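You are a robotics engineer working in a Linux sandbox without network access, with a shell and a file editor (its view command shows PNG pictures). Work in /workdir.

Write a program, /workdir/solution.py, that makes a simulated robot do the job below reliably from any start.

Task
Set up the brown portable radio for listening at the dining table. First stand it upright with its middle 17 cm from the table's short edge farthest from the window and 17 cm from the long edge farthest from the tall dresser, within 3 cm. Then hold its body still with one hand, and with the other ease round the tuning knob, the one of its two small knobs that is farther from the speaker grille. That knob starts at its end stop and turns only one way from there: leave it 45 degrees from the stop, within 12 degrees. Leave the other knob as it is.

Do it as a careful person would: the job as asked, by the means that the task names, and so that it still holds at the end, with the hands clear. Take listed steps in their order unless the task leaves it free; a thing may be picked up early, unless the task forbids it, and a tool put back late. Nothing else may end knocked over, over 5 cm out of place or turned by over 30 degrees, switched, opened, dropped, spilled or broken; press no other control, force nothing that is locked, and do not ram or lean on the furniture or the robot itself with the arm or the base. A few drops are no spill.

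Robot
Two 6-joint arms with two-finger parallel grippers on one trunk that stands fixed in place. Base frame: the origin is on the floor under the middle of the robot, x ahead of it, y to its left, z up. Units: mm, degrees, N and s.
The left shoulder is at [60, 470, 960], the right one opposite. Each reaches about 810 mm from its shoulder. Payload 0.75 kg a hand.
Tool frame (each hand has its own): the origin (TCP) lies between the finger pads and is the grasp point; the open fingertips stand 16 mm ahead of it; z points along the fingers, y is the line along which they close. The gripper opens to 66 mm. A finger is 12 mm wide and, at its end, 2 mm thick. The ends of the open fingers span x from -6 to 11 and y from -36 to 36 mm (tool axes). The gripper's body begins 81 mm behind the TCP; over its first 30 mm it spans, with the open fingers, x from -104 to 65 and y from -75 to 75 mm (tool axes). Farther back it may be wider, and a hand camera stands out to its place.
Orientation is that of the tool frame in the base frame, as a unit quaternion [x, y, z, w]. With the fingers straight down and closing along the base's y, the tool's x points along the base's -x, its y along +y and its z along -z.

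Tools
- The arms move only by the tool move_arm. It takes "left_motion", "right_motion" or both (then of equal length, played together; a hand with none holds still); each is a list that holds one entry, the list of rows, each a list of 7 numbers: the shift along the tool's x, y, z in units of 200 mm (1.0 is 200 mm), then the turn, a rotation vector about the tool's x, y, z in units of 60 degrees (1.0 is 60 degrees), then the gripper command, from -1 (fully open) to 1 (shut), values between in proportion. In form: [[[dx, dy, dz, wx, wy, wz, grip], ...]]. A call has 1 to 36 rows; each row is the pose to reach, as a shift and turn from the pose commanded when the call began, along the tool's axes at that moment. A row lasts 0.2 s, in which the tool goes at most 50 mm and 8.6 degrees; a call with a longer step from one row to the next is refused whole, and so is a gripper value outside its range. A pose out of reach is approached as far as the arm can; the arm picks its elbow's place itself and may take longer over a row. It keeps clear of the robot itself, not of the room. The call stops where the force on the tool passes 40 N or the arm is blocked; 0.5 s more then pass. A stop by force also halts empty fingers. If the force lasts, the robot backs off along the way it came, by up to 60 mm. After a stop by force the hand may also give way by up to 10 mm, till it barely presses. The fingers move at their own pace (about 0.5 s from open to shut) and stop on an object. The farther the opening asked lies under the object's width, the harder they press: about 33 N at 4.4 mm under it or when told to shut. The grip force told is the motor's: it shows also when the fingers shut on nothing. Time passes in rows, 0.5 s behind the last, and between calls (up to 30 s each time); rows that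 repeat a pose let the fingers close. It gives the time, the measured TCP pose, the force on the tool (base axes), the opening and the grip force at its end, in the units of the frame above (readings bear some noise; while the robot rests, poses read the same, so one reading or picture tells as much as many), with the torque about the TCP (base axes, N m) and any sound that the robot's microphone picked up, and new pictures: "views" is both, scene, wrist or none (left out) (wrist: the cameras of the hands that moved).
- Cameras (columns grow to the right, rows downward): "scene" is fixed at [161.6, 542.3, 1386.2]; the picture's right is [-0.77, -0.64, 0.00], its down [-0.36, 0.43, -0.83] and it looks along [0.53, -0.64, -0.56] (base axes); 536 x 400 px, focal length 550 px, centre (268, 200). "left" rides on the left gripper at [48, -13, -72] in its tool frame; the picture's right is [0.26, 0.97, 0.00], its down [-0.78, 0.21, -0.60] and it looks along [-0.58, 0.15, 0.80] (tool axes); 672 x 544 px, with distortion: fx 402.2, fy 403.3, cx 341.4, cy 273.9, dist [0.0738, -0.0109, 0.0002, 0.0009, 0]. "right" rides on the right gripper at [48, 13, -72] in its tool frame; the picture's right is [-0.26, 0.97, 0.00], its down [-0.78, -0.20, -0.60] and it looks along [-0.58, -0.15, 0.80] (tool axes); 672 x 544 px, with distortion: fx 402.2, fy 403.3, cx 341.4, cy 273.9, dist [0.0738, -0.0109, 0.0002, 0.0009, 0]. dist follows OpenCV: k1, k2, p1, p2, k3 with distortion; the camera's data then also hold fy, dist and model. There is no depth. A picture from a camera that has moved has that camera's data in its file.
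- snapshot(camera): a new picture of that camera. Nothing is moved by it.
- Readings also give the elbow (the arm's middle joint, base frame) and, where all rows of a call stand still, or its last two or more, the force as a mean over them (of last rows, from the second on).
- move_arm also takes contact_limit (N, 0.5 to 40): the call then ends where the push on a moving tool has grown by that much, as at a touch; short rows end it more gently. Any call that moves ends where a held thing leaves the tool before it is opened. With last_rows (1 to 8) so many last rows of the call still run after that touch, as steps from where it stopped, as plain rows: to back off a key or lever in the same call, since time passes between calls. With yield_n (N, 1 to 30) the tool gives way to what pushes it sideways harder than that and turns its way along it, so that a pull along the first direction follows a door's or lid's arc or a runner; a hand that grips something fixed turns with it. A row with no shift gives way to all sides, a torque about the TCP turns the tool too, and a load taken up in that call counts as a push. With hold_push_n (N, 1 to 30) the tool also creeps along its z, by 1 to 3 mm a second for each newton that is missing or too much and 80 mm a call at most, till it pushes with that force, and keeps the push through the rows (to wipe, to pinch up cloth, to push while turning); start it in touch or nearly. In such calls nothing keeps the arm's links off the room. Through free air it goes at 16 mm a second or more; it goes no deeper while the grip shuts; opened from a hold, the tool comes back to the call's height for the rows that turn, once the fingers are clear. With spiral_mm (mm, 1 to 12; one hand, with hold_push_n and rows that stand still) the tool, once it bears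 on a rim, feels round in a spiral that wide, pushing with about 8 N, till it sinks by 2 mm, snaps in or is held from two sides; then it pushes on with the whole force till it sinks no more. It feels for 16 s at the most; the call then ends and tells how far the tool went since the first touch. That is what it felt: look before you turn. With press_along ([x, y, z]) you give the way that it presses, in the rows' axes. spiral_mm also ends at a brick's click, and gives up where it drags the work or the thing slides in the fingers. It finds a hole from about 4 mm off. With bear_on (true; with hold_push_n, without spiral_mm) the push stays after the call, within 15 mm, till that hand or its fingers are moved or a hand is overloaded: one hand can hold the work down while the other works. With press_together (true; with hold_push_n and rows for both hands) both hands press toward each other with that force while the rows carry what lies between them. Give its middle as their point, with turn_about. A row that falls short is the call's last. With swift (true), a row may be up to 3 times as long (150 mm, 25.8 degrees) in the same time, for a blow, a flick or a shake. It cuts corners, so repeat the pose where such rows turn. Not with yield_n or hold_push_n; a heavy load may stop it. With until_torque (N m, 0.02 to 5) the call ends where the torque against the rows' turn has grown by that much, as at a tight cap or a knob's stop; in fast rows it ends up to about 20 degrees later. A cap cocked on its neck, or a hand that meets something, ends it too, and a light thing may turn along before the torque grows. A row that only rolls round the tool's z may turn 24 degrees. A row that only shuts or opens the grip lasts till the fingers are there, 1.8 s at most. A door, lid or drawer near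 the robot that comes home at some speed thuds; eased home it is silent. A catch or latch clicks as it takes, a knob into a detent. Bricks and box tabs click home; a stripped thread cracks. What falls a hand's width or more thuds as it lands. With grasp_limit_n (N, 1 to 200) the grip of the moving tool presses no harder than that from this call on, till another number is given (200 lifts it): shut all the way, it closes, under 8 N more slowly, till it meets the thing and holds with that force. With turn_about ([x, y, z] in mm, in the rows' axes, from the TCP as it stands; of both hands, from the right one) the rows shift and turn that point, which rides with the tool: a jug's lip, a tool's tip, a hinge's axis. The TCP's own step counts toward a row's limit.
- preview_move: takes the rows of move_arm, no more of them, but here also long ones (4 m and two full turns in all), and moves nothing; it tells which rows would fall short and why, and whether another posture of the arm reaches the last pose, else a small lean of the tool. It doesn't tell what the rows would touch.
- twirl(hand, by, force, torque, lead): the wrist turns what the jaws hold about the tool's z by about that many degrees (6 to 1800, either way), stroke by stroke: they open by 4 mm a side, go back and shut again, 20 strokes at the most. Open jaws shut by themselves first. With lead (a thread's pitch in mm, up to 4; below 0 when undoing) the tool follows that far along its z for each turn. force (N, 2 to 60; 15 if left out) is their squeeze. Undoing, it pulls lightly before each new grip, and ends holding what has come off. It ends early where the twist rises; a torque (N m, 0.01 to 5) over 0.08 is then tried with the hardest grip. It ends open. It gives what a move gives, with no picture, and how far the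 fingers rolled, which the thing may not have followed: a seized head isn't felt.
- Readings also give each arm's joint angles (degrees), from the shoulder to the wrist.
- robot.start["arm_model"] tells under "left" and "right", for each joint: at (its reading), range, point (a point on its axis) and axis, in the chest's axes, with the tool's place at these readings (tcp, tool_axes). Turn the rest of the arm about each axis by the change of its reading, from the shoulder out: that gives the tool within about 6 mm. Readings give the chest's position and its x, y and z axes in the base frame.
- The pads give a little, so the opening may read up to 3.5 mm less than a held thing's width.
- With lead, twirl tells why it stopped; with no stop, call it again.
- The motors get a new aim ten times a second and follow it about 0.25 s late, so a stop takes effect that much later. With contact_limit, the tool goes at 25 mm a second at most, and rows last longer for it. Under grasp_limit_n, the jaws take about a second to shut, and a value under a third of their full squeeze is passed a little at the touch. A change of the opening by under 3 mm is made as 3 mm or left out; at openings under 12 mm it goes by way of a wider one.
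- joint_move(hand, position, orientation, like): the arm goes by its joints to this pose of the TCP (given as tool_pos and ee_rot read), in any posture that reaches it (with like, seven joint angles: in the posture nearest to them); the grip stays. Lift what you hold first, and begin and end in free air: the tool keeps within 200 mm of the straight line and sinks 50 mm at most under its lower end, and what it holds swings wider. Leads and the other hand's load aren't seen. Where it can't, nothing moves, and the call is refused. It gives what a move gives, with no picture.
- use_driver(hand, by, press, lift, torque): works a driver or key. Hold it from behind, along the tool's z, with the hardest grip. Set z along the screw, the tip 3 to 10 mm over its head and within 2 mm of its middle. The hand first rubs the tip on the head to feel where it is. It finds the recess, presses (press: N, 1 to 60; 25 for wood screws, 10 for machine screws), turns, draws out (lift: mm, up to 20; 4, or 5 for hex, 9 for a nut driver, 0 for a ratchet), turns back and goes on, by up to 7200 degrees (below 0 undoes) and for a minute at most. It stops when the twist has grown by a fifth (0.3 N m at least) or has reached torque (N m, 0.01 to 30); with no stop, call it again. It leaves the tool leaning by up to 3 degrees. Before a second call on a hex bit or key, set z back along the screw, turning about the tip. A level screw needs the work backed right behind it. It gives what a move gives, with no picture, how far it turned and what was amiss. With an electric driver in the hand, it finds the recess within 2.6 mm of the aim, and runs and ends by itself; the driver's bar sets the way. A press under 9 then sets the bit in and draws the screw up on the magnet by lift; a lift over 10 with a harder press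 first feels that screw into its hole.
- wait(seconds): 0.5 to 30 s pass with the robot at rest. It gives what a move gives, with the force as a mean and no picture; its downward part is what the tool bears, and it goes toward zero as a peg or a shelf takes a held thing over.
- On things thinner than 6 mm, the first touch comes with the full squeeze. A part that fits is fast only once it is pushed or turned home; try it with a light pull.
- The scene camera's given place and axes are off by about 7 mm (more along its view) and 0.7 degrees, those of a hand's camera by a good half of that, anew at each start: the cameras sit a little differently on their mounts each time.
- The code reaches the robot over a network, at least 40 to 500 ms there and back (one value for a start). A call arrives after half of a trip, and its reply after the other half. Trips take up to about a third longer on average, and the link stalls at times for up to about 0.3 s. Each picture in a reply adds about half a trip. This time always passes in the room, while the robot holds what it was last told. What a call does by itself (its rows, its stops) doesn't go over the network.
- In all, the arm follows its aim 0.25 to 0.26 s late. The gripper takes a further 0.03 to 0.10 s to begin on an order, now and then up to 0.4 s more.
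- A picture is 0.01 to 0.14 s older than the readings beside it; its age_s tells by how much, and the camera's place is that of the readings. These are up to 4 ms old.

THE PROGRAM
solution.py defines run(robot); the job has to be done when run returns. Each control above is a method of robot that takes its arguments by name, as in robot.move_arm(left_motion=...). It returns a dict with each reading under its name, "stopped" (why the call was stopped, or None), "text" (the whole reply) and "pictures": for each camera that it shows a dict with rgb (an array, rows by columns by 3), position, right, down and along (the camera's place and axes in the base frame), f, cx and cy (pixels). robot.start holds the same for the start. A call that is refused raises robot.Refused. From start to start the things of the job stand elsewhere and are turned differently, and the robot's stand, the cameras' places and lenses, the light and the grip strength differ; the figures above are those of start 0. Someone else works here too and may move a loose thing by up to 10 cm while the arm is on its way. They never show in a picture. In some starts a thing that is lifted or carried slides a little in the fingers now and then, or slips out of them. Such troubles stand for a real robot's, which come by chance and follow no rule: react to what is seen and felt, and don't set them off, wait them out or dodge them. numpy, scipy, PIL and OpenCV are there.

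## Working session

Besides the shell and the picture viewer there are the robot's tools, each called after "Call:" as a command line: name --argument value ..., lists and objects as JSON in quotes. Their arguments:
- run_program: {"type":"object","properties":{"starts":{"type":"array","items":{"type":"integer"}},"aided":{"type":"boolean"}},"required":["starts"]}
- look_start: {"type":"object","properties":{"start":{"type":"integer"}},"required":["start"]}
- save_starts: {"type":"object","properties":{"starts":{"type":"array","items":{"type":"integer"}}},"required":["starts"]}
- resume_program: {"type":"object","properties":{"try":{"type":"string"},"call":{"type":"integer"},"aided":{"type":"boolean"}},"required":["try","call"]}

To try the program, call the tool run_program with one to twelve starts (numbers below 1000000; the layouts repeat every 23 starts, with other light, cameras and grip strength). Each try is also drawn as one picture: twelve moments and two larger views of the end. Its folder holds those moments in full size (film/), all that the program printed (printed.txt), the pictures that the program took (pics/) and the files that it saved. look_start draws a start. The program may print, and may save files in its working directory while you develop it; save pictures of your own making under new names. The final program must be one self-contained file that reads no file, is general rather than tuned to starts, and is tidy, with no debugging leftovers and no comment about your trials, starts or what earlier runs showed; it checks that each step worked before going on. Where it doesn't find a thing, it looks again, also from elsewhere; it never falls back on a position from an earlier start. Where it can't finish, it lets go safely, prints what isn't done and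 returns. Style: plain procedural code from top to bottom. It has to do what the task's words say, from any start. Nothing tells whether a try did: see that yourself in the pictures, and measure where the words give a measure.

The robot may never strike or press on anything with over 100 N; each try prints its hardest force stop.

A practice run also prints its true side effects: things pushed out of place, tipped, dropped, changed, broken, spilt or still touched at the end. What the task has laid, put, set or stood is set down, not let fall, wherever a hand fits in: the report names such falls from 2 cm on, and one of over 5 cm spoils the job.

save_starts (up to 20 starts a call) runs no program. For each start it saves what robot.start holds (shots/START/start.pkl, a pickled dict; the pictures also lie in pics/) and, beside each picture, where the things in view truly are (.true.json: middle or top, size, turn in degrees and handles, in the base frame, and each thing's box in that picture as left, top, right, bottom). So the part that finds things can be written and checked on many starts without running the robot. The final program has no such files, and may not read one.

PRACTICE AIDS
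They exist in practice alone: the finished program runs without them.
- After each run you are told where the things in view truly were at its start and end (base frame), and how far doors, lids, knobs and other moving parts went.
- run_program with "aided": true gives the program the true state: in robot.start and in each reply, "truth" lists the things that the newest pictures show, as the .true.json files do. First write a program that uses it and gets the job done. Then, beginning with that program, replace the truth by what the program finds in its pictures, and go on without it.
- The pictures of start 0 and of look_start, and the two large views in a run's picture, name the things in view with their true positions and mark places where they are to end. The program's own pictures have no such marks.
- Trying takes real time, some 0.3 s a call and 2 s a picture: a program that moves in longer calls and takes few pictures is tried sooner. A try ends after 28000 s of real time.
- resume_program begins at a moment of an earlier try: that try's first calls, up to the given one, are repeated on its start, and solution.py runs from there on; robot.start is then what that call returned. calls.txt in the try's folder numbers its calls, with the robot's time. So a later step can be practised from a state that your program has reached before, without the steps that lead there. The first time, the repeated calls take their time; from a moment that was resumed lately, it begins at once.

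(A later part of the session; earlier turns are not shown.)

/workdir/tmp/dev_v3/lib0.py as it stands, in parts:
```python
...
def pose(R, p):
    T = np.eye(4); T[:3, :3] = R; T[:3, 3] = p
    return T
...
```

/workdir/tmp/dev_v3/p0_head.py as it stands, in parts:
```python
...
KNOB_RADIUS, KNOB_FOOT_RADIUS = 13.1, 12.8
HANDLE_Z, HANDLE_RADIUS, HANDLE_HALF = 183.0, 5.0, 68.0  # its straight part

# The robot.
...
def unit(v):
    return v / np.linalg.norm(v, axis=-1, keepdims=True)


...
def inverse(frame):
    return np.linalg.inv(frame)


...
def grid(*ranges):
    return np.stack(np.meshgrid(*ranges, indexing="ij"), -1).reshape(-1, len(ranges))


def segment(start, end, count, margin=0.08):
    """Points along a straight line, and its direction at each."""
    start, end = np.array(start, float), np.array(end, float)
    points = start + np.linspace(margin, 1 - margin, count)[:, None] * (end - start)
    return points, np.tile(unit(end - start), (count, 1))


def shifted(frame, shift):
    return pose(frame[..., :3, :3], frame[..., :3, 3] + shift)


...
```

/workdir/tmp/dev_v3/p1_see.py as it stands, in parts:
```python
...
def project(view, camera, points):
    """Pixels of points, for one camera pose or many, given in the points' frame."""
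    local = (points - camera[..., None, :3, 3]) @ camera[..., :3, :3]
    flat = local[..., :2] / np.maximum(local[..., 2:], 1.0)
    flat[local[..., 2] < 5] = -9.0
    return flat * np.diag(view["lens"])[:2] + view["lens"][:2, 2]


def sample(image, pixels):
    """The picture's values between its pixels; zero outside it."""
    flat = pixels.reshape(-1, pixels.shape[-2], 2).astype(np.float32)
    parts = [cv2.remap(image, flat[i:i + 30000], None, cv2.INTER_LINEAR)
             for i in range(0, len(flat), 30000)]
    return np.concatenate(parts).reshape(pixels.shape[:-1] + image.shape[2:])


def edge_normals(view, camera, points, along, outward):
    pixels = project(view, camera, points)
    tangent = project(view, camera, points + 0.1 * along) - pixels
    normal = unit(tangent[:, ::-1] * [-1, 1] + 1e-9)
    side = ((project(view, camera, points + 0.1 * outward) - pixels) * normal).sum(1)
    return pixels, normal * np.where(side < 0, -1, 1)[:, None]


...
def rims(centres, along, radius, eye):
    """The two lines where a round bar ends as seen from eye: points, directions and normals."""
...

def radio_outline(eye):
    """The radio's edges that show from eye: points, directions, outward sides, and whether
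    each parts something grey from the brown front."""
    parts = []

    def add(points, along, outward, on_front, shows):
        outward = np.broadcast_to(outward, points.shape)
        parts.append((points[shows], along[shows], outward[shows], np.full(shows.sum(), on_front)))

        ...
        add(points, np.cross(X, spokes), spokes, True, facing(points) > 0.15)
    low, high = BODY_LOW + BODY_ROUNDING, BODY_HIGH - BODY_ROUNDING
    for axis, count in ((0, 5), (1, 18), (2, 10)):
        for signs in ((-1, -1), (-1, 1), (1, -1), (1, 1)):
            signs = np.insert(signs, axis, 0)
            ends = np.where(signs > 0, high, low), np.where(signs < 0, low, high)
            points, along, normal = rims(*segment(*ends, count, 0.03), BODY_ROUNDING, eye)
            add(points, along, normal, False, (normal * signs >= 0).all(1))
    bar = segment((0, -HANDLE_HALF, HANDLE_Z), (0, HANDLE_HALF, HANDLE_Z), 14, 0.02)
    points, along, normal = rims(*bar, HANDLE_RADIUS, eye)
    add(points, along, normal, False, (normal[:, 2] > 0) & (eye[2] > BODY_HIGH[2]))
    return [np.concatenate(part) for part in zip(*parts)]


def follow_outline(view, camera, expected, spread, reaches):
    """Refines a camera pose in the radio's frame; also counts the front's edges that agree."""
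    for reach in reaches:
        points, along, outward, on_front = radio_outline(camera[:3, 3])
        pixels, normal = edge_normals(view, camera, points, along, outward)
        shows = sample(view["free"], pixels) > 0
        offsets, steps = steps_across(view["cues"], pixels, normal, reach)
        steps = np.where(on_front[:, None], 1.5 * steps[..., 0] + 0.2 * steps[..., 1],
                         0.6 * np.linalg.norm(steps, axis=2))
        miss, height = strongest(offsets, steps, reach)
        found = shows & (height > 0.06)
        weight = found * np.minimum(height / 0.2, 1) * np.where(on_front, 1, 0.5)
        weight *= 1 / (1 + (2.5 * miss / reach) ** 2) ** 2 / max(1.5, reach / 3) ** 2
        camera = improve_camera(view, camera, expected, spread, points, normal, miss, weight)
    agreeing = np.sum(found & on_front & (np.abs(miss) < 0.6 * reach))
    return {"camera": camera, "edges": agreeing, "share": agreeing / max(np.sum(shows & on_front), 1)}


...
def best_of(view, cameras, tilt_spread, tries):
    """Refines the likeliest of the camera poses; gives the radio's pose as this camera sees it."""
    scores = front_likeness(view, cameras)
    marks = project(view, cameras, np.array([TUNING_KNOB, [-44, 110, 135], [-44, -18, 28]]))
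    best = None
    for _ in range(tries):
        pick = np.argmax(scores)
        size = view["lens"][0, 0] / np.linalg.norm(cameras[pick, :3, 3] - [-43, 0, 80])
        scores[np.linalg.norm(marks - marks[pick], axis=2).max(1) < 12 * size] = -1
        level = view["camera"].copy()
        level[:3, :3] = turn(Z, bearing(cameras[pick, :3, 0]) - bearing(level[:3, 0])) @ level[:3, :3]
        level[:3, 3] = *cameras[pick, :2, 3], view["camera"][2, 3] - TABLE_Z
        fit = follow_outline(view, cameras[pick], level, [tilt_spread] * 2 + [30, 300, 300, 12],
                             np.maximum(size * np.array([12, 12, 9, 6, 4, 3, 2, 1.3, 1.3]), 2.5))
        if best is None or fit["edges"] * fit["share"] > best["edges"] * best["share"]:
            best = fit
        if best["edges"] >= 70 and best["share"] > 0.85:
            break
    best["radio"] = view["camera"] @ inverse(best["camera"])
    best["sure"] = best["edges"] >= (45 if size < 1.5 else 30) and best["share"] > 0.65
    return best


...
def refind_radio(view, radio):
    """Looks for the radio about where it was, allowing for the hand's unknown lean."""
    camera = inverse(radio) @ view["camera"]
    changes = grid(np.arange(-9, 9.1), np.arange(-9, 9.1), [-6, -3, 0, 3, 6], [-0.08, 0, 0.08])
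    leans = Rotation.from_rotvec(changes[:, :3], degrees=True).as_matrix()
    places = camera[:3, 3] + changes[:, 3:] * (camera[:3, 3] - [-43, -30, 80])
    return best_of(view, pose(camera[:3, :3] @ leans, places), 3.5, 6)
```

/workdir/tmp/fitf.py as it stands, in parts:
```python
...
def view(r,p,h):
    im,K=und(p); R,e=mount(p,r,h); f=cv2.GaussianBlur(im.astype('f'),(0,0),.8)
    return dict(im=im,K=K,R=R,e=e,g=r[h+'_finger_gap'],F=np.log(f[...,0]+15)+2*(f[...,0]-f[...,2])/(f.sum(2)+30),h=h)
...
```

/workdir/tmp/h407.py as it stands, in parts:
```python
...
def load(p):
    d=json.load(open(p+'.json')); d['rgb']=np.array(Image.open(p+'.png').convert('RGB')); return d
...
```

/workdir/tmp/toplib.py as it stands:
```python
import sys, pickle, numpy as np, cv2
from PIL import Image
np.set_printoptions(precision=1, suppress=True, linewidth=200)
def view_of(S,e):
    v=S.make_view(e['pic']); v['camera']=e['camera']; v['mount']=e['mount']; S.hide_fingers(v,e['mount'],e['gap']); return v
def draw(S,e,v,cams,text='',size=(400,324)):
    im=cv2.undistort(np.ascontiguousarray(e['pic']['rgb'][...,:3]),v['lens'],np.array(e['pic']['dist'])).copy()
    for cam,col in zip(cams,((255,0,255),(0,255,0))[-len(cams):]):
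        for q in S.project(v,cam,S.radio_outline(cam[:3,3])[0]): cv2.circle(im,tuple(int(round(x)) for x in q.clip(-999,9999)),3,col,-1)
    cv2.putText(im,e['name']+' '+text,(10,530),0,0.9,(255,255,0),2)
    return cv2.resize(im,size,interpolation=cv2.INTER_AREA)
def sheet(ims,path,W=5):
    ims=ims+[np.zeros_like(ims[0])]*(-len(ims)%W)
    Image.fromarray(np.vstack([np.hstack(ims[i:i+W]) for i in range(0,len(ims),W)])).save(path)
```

View /workdir/tmp/k4.png

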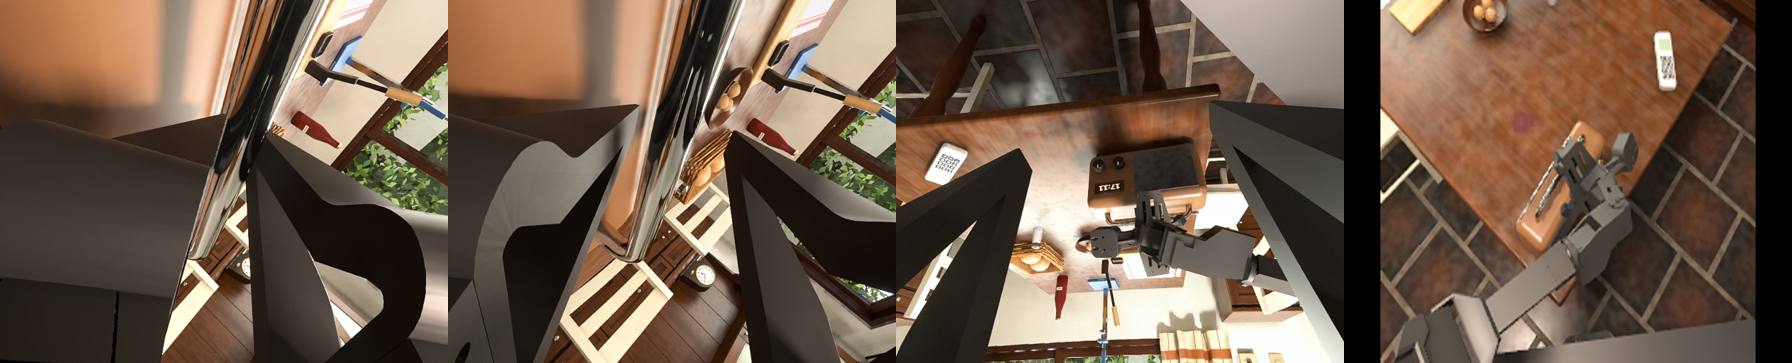

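```bash
cd /workdir && cat > solution.py <<'EOF'
def show(r):
    print(r["left_tool_pos"], r["left_ee_rot"], r["left_ft_force"], r["left_joint angles"], r["left_finger_gap"], "out of reach" in r["text"])
def run(robot):
    g = 1 - 2 * 34 / 66
    for mm in (1, 3, 10, 10):
        show(robot.move_arm(left_motion=[[[0, 0, -mm / 400, 0, 0, 0, g], [0, 0, -mm / 200, 0, 0, 0, g]]]))
EOF
```

```text
(no output)
```

Call:
resume_program --try "040_start414" --call 38

```text
start 414: the program ran to its end; ended at 67 s after 4 calls; force stops 0; side effects: radio is still touched; picture: runs/043_start414/film.png
truly, at the start (base frame, mm): radio middle [600.0, 59.0, 856.0], turned -90.0 degrees; dining table top [1096.0, 318.0, 760.0], turned -135.0 degrees; radio tuning knob middle [548.0, -40.0, 816.0], turned to 0.0 degrees (shut 0.0, open 270.0); radio volume knob middle [548.0, 7.0, 816.0], turned to 0.0 degrees (shut 0.0, open 270.0)
truly, at the end (base frame, mm): radio middle [466.0, 98.0, 858.0], turned -43.0 degrees; radio tuning knob middle [503.0, -7.0, 818.0], turned to 0.0 degrees (shut 0.0, open 270.0); radio volume knob middle [469.0, 25.0, 818.0], turned to 0.0 degrees (shut 0.0, open 270.0)
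truly, parts that move: radio tuning knob turns from 0 (shut) to 270 (open) degrees: 0 at the start, 0 to 0 on the way, 0 at the end; radio volume knob turns from 0 (shut) to 270 (open) degrees: 0 at the start, 0 to 0 on the way, 0 at the end
[489.5, 102.1, 954.2] [0.387, 0.805, 0.374, 0.249] [-9.4, 13.6, -10.6] [57.0, 41.8, 0.0, 61.7, -54.4, 80.2, 17.6] 35.6 False
[489.0, 103.3, 954.2] [0.385, 0.806, 0.375, 0.246] [-8.9, 16.9, -11.7] [57.0, 41.8, 0.0, 61.7, -54.4, 80.6, 17.6] 35.6 False
[483.0, 100.3, 955.6] [0.387, 0.805, 0.378, 0.244] [-7.9, 16.1, -13.2] [57.8, 41.8, 0.0, 61.5, -54.4, 81.6, 17.5] 35.3 False
[474.3, 95.7, 956.6] [0.389, 0.804, 0.38, 0.24] [-8.2, 15.2, -15.3] [58.8, 41.8, 0.0, 61.2, -53.9, 82.8, 17.4] 35.6 False
```

```bash
cd /workdir && cp tmp/final_v3.py solution.py
```

```text
(no output)
```

```bash
cd /workdir && cat > tmp/down.py <<'EOF'
import re,glob,sys,numpy as np
num=r'-?\d+\.?\d*'
out=[]
p=lambda s:np.array(re.findall(num,s.split('[')[2])[:3],float)
for d in sorted(sum((glob.glob(a) for a in sys.argv[1:]),[])):
    L=[l for l in open(d+'/notes.txt').read().split('\n') if ' n=' in l]; z0=None
    for i,l in enumerate(L):
        if 'set_opening<carry_radio' in l: z0=p(l)[2]
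        if 'hoist' in l: zh=p(l)[2]
        if 'set_opening<let_go' in l and z0:
            if int(re.findall(r'gap (-?\d+)',L[i-1])[0])>4: out.append((int(p(L[i-1])[2]-z0),int(zh-z0),int(p(l)[2]-z0)))
            z0=None
out.sort(); print(len(out),'after last hoist>before opening>after:',' '.join('%d>%d>%d'%(b,a,c) for a,b,c in out))
EOF
python3 tmp/down.py 'runs/01[78]*' 'runs/02[58]*' 'runs/040*'
python3 - <<'EOF'
import sys; sys.path.insert(0,'tmp')
from toplib import *
import final_v3 as S
E=pickle.load(open('tmp/t40above.pkl','rb'))
ims=[]
for n in ('402:57','406:46','407:11','414:83'):
    e=[e for e in E if e['name']==n][0]; v=view_of(S,e)
    g=np.linalg.norm(np.dstack([cv2.Sobel(v['cues'],-1,1,0),cv2.Sobel(v['cues'],-1,0,1)]),axis=2)/8
    a=np.clip(v['brown']/0.4,0,1)*255; b=np.clip(g/0.12,0,1)*255
    ims.append(np.vstack([a[:330,60:540],b[:330,60:540]]).astype(np.uint8))
Image.fromarray(np.hstack(ims)).resize((1440,495)).save('tmp/top.png')
EOF
```

```text
73 after last hoist>before opening>after: -4>-21>-21 -1>-5>-5 -2>-4>-4 2>-4>0 2>-3>1 7>-3>-1 -1>-2>-2 0>-2>2 1>-2>-1 1>-2>-1 2>-2>-2 0>-1>0 0>-1>3 1>-1>-1 1>-1>2 2>-1>-2 2>-1>1 3>-1>0 0>0>0 0>0>0 0>0>0 0>0>1 1>0>0 1>0>2 2>0>-2 2>0>0 2>0>0 2>0>0 2>0>3 2>0>4 3>0>2 0>1>1 0>1>1 1>1>0 1>1>0 1>1>0 1>1>1 1>1>2 1>1>2 2>1>1 2>1>2 2>1>4 3>1>1 3>1>1 3>1>2 3>1>6 1>2>2 2>2>2 2>2>2 2>2>8 3>2>2 3>2>3 4>2>2 5>2>2 2>3>5 3>3>3 3>3>6 6>3>2 4>4>4 4>4>10 4>4>13 5>4>4 10>4>5 14>4>4 8>5>5 8>5>5 5>6>7 8>6>7 11>6>7 10>7>7 9>9>14 14>10>0 36>36>36
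```

View /workdir/tmp/top.png

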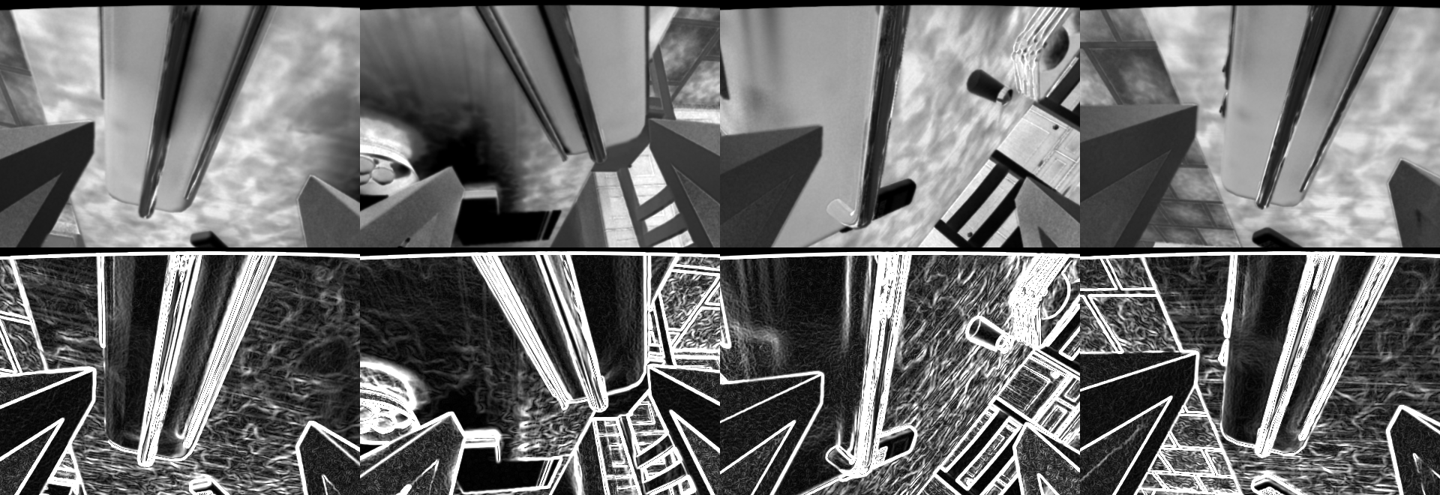

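```bash
cd /workdir && python3 - <<'EOF'
import re,glob
def edit(pattern, old, new):
    hits=[p for p in glob.glob('dev/'+pattern) if old in open(p).read()]
    assert len(hits)==1,(old,hits)
    s=open(hits[0]).read(); assert s.count(old)==1,old
    open(hits[0],'w').write(s.replace(old,new))
edit('p*.py','''HANDLE_Z, HANDLE_RADIUS, HANDLE_HALF = 183.0, 5.0, 68.0  # its straight part
''','''HANDLE_Z = 183.0
HANDLE = (0.0, HANDLE_Z, 68.0, 5.0)  # a bar along y: x, z, half its straight length, and radius
AERIAL = (27.0, 159.0, 100.0, 3.0)
''')
edit('p*.py','''def radio_outline(eye):''','''def bar_rims(bar, count, eye):
    x, z, half, radius = bar
    return rims(*segment((x, -half, z), (x, half, z), count, 0.02), radius, eye)


def radio_outline(eye):''')
edit('p*.py','''    bar = segment((0, -HANDLE_HALF, HANDLE_Z), (0, HANDLE_HALF, HANDLE_Z), 14, 0.02)
    points, along, normal = rims(*bar, HANDLE_RADIUS, eye)
''','''    points, along, normal = bar_rims(HANDLE, 14, eye)
''')
edit('p*.py','''def follow_outline(view, camera, expected, spread, reaches):
    """Refines a camera pose in the radio's frame; also counts the front's edges that agree."""
    for reach in reaches:
        points, along, outward, on_front = radio_outline(camera[:3, 3])
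''','''def top_outline(eye):
    """The outline from close above, where the grey things are the handle and the folded aerial."""
    points, along, outward, on_grey = radio_outline(eye)
    parts = [(points, along, outward, np.zeros_like(on_grey))]
    parts += [(*bar_rims(bar, 30, eye), np.full(60, True)) for bar in (HANDLE, AERIAL)]
    points, along, outward, on_grey = (np.concatenate(part) for part in zip(*parts))
    beside_handle = np.cross(unit((points - eye) * [1, 0, 1]), HANDLE_Z * Z - eye)[:, 1]
    shows = np.abs(beside_handle) > 0.95 * HANDLE[3]
    return points[shows], along[shows], outward[shows], on_grey[shows]


def follow_outline(view, outline, camera, expected, spread, reaches):
    """Refines a camera pose in the radio's frame; also counts the grey things' edges that agree."""
    for reach in reaches:
        points, along, outward, on_front = outline(camera[:3, 3])
''')
edit('p*.py','''        fit = follow_outline(view, cameras[pick], level, [tilt_spread] * 2 + [30, 300, 300, 12],
                             np.maximum(size * np.array([12, 12, 9, 6, 4, 3, 2, 1.3, 1.3]), 2.5))
''','''        reaches = np.maximum(size * np.array([12, 12, 9, 6, 4, 3, 2, 1.3, 1.3]), 2.5)
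        spread = [tilt_spread] * 2 + [30, 300, 300, 12]
        fit = follow_outline(view, radio_outline, cameras[pick], level, spread, reaches)
''')
edit('p*.py','''    return best_of(view, pose(camera[:3, :3] @ leans, places), 3.5, 6)
''','''    return best_of(view, pose(camera[:3, :3] @ leans, places), 3.5, 6)


def refind_handle(view, radio):
    """Looks for the handle and the aerial from close above, about where they are expected."""
    expected = inverse(radio) @ view["camera"]
    *outline, on_grey = top_outline(expected[:3, 3])
    _, normal = edge_normals(view, expected, *outline)
    shifts = grid(np.arange(-30, 30.1), [0], np.arange(-20, 20.1))
    cameras = shifted(expected, shifts)
    pixels = project(view, cameras, outline[0])
    cues = cv2.GaussianBlur(view["cues"], (0, 0), 2)
    steps = sample(cues, pixels + 4 * normal) - sample(cues, pixels - 4 * normal)
    steps = np.where(on_grey, steps[..., 0], 0.5 * np.linalg.norm(steps, axis=2))
    scores = (np.tanh(steps / 0.3) * sample(view["free"], pixels)).sum(1)
    camera = cameras[np.argmax(scores - np.square(shifts / 10).sum(1))]
    fit = follow_outline(view, top_outline, camera, expected, [1] * 3 + [7] * 3, (12, 9, 6, 4, 4))
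    fit["sure"] = fit["edges"] >= 15 and fit["share"] > 0.5
    return fit
''')
for p in glob.glob('dev/p*.py'):
    s=open(p).read()
    if 'on_front' in s: open(p,'w').write(s.replace('on_front','on_grey'))
EOF
cat > tmp/mk.sh <<'EOF'
cd /workdir; for f in dev/p?_*.py; do cat $f; echo; done | grep -v '#DEV' > tmp/cand.py
EOF
bash tmp/mk.sh; cat > tmp/top1.py <<'EOF'
import sys; sys.path.insert(0,'tmp')
from toplib import *
import cand as S
E=pickle.load(open('tmp/t40above.pkl','rb')); V=[view_of(S,e) for e in E]
for it in range(3):
    F=[S.refind_handle(v,e['radio']) for e,v in zip(E,V)]
    print(S.AERIAL,S.HANDLE,'share',np.mean([f['share'] for f in F]))
    keep=S.AERIAL; S.AERIAL=(0,-2000,1,1)
    C=[S.follow_outline(v,S.top_outline,f['camera'],S.inverse(e['radio'])@v['camera'],[1]*3+[7]*3,(9,6,4,3))['camera'] for e,v,f in zip(E,V,F)]
    def score(bar):
        t=0
        for v,c in zip(V,C):
            px,n=S.edge_normals(v,c,*S.bar_rims(bar,20,c[:3,3]))
            t+=(np.tanh((S.sample(v['brown'],px+2*n)-S.sample(v['brown'],px-2*n))/0.1)*S.sample(v['free'],px)).sum()
        return t
    G=S.grid(keep[0]+np.arange(-4,4.1,1)/(it+1),keep[1]+np.arange(-4,4.1,1)/(it+1),[90],keep[3]+np.array([-.5,0,.5])/(it+1))
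    sc=[score(g) for g in G]; b=G[np.argmax(sc)]; print(b,max(sc)); S.AERIAL=(b[0],b[1],100,b[3])
print([(r,round(score((0,183,68,r)))) for r in (4.6,4.8,5,5.2,5.4)])
EOF
python3 tmp/top1.py
```

```text
(27.0, 159.0, 100.0, 3.0) (0.0, 183.0, 68.0, 5.0) share 0.7183400097528014
[ 31.  157.   90.    3.5] 280.94702
(np.float64(31.0), np.float64(157.0), 100, np.float64(3.5)) (0.0, 183.0, 68.0, 5.0) share 0.7795088308580705
[ 33.  159.   90.    3.2] 353.2511
(np.float64(33.0), np.float64(159.0), 100, np.float64(3.25)) (0.0, 183.0, 68.0, 5.0) share 0.8080615735477039
[ 34.  157.7  90.    3.1] 443.79703
[(4.6, 730), (4.8, 736), (5, 717), (5.2, 677), (5.4, 620)]
```

```bash
cd /workdir && sed -i 's/^AERIAL = .*/AERIAL = (34.0, 158.0, 100.0, 3.1)/' dev/p0_head.py && bash tmp/mk.sh && python3 tmp/top1.py; cat > tmp/top2.py <<'EOF'
import sys,time; sys.path.insert(0,'tmp')
from toplib import *
import cand as S
E=pickle.load(open(sys.argv[1]+'above.pkl','rb')); G=pickle.load(open(sys.argv[1]+'grip.pkl','rb')); ims=[]; D=[]; t0=time.time()
rd=lambda e:S.pose(S.Rotation.from_quat(e['rot']).as_matrix(),e['pos'])
for e,g in zip(E,G):
    r=[]
    for q in (e,g):
        v=view_of(S,q); f=S.refind_handle(v,q['radio']); b=S.inverse(q['radio'])@v['camera']
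        tb,ts=b@S.inverse(q['mount']),f['camera']@S.inverse(q['mount'])
        r.append((tb[:3,:3].T@(ts[:3,3]-tb[:3,3]),f))
        if q is e: ims.append(draw(S,q,v,[f['camera']],size=(672,544))[:330,100:500].copy()); cv2.putText(ims[-1],q['name'],(5,320),0,1,(255,255,0),2)
    D.append((r[0][0],r[1][0]))
    if len(sys.argv)>2: print(e['name'],*['%s %d %.2f'%(d.round().astype(int),f['edges'],f['share']) for d,f in r])
D=np.array(D); print('rms at grip before',np.sqrt((D[:,1]**2).mean(0)),'after',np.sqrt(((D[:,1]-D[:,0])**2).mean(0)),'mean',D.mean(0).ravel(),'max',np.abs(D[:,1]-D[:,0]).max(0),(time.time()-t0)/60)
sheet([cv2.resize(i,(250,206),interpolation=cv2.INTER_AREA) for i in ims],'tmp/top.png',6)
EOF
```

```text
(34.0, 158.0, 100.0, 3.1) (0.0, 183.0, 68.0, 5.0) share 0.8026318788299557
[ 34.  156.   90.    2.6] 450.43408
(np.float64(34.0), np.float64(156.0), 100, np.float64(2.6)) (0.0, 183.0, 68.0, 5.0) share 0.8383691899872994
[ 35.  154.   90.    2.9] 452.03955
(np.float64(35.0), np.float64(154.0), 100, np.float64(2.85)) (0.0, 183.0, 68.0, 5.0) share 0.8258042751531488
[ 35.  154.   90.    2.9] 444.86285
[(4.6, 714), (4.8, 724), (5, 711), (5.2, 682), (5.4, 632)]
```

```bash
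cd /workdir && cat > tmp/top3.py <<'EOF'
import sys,glob; sys.path.insert(0,'tmp')
from toplib import *
import cand as S
E=pickle.load(open('tmp/t40above.pkl','rb'))+pickle.load(open('tmp/t40grip.pkl','rb')); V=[view_of(S,e) for e in E]
S.AERIAL=(34,156,100,2.8)
F=[S.refind_handle(v,e['radio']) for e,v in zip(E,V)]
def total():
    t=0
    for e,v,f in zip(E,V,F):
        c=S.follow_outline(v,S.top_outline,f['camera'],S.inverse(e['radio'])@v['camera'],[1]*3+[7]*3,(9,6,4,3))['camera']
        *o,g=S.top_outline(c[:3,3]); px,n=S.edge_normals(v,c,*o)
        st=S.sample(v['cues'],px+1.5*n)-S.sample(v['cues'],px-1.5*n)
        st=np.where(g,st[:,0],np.linalg.norm(st,axis=1)); fr=S.sample(v['free'],px)
        t+=((np.tanh(st/0.25)-0.35)*fr).sum()
    return t
for z in (153,154.5,156,157.5,159,160.5):
    row=[]
    for x in (31,32,33,34,35,36):
        S.AERIAL=(x,z,100,2.9); row.append(round(total()))
    print(z,row,flush=True)
EOF
timeout 550 python3 tmp/top3.py
```

```text
153 [1071, 1183, 1362, 1557, 1729, 1788]
154.5 [1197, 1389, 1442, 1636, 1839, 1855]
156 [1393, 1430, 1540, 1808, 1806, 1726]
157.5 [1464, 1426, 1696, 1782, 1708, 1598]
159 [1432, 1536, 1762, 1665, 1605, 1359]
160.5 [1395, 1587, 1648, 1626, 1388, 980]
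```

```bash
cd /workdir && sed -i 's/^AERIAL = .*/AERIAL = (34.8, 155.5, 100.0, 2.9)/' dev/p0_head.py && bash tmp/mk.sh && python3 tmp/top2.py tmp/t40 v
```

```text
402:11 [ 3  0 -2] 41 0.66 [ 2 -1 -3] 32 0.44
402:57 [  3  14 -11] 97 0.87 [-1 15 -9] 50 0.47
403:11 [-3 -1 -7] 73 0.95 [-1 -1 -1] 46 0.81
403:35 [-3 -1 -6] 72 0.95 [ 0 -2  0] 45 0.78
403:76 [-5 -2 -2] 88 0.83 [-3 -1  0] 40 0.67
406:11 [-3  0 -1] 41 0.95 [-5 -4 -4] 45 0.53
406:46 [ 2 -9 -4] 72 0.82 [ -8  -6 -14] 77 0.79
406:69 [ 0 -9 -4] 69 0.78 [ -8  -6 -13] 73 0.76
406:121 [-7  5 -4] 53 0.60 [-4  5 -4] 58 0.67
407:11 [-10  -2 -11] 55 0.93 [-2 -3 -6] 53 0.75
407:54 [ -2   5 -12] 87 0.78 [ -3   8 -10] 53 0.47
408:11 [0 0 3] 31 0.48 [4 0 2] 46 0.62
408:51 [  1  -3 -10] 102 0.89 [ 1 -1 -6] 60 0.57
412:11 [-1  1 -9] 62 0.75 [-4  1 -3] 58 0.71
412:51 [ 1  0 -7] 94 0.84 [-4  1 -9] 77 0.76
413:11 [ 4  3 -2] 61 0.71 [-1  4 -2] 38 0.78
413:51 [ -3   1 -11] 101 0.92 [-3  5 -6] 56 0.53
414:11 [ 3  1 -9] 35 0.80 [ -5  -2 -11] 49 0.59
414:48 [ 3  2 -6] 67 0.82 [1 4 0] 48 0.54
414:83 [-3 -5 -8] 94 0.87 [ 5 -3 -6] 61 0.59
415:11 [ 3 -1  3] 68 1.00 [ 3 -3  0] 42 0.79
415:54 [  0  -1 -11] 94 0.84 [-6  2 -2] 55 0.53
416:11 [-1  0  4] 37 0.55 [-1  4 -2] 46 0.46
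416:41 [3 1 1] 45 0.63 [-4  6 -1] 45 0.47
416:88 [ 0 -1 -7] 71 0.87 [-3  1 -3] 57 0.67
416:123 [-3 -3 -3] 89 0.81 [-2 -2 -5] 55 0.53
417:11 [  3 -10  -1] 67 0.73 [  1 -11   1] 31 0.53
417:48 [-1 -5 -3] 103 0.92 [-1 -4 -2] 72 0.71
418:11 [ 2  3 -6] 60 0.71 [-2  3 -9] 66 0.73
418:49 [-6  4 -9] 86 0.78 [  0   5 -11] 79 0.72
rms at grip before [3.5 5.  6.3] after [4.6 2.1 4.4] mean [-0.7 -0.4 -5.1 -1.7  0.4 -4.6] max [10.2  4.9  9.7] 0.07685538132985432
```

View /workdir/tmp/top.png

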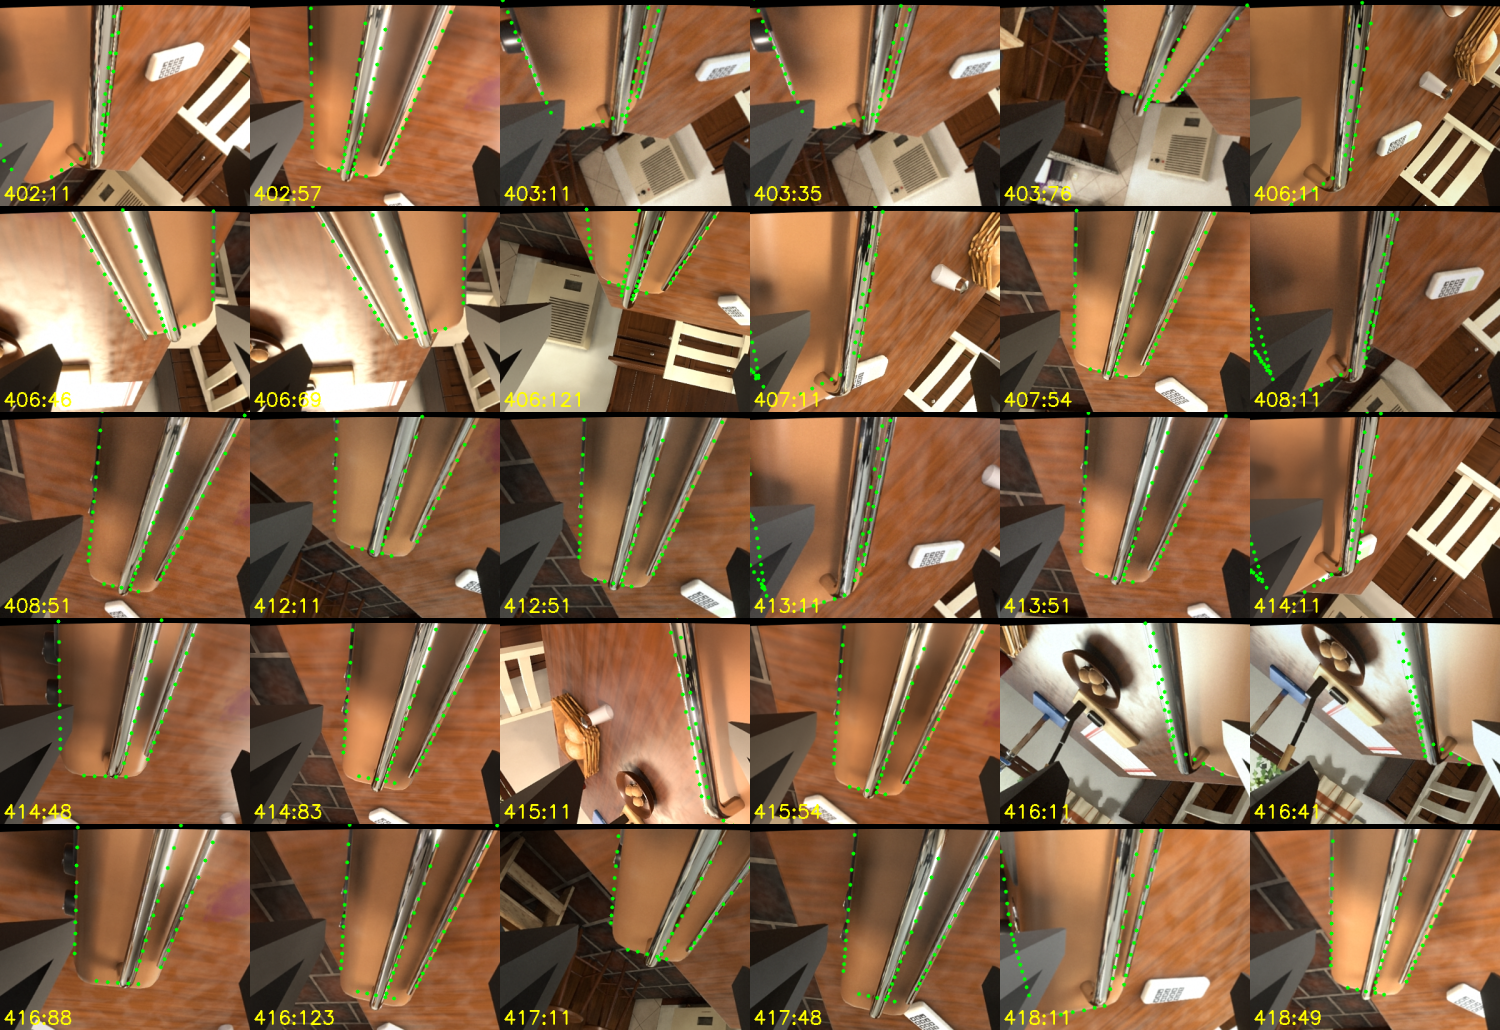

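```bash
cd /workdir && ls && ls dev tmp && cat build.sh && cmp solution.py tmp/final_v3.py && wc -l dev/*.py solution.py
```

```text
__pycache__
build.sh
dev
dev_v1
dev_v2
dev_v3
notes.txt
pics
runs
shots
solution.py
start0
tmp
xb.sh
dev:
dev.py
e1.py
e2.py
lib0.py
p0_head.py
p1_see.py
p2_table.py
p3_arm.py
p4_place.py
p5_knob.py
p6_run.py
x1.py

tmp:
M.pkl
R.pkl
a.png
b.png
cal.py
cand.py
dev_v3
down.py
ev.py
final_v1.py
final_v2.py
final_v3.py
first.py
fitf.py
fitm.py
fits.py
geo.py
h402.png
h402.py
h407.py
hang.py
hops.py
jump.py
k245.png
k313.png
k313b.png
k4.png
kin.py
loc.py
look.png
look245.py
lookp.py
looks.pkl
mk.sh
moved.py
n.sh
neutral.py
pinch.py
plan15.py
pool.py
porch.py
refit.py
relerr.py
sheet.py
sheet0.png
sheet1.png
sheet2.png
sheet3.png
stub.py
summ.py
surv
surv.py
surv2.py
surv3.py
surv4.py
surv5.py
surveys.pkl
t1.py
t10.py
t11.py
t12.py
t13.py
t14.py
t15.py
t2.py
t3.py
t4.py
t40above.pkl
t40grip.pkl
t5.py
t6.py
t7.py
t8.py
t9.py
top.png
top0.py
top1.py
top2.py
top3.py
toplib.py
x2.py
xlib.py
zoom.py
#!/bin/bash
# build.sh [final]
cd /workdir
if [ "$1" = final ]; then
  for f in dev/p?_*.py; do cat $f; echo; done | grep -v '#DEV' | sed -e 's/"robot"\].Refused as why:/"robot"].Refused:/' | python3 -c "import re, sys; print(re.sub(r'\\n{4,}', '\\n' * 3, sys.stdin.read()).rstrip())" > solution.py
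else
  for f in dev/p?_*.py dev/dev.py; do cat $f; echo; done > solution.py
fi
python3 -m py_compile solution.py && wc -l solution.py
    91 dev/dev.py
    19 dev/e1.py
    39 dev/e2.py
    51 dev/lib0.py
   137 dev/p0_head.py
   287 dev/p1_see.py
    93 dev/p2_table.py
   247 dev/p3_arm.py
   236 dev/p4_place.py
   148 dev/p5_knob.py
    36 dev/p6_run.py
    18 dev/x1.py
  1128 solution.py
  2530 total
```

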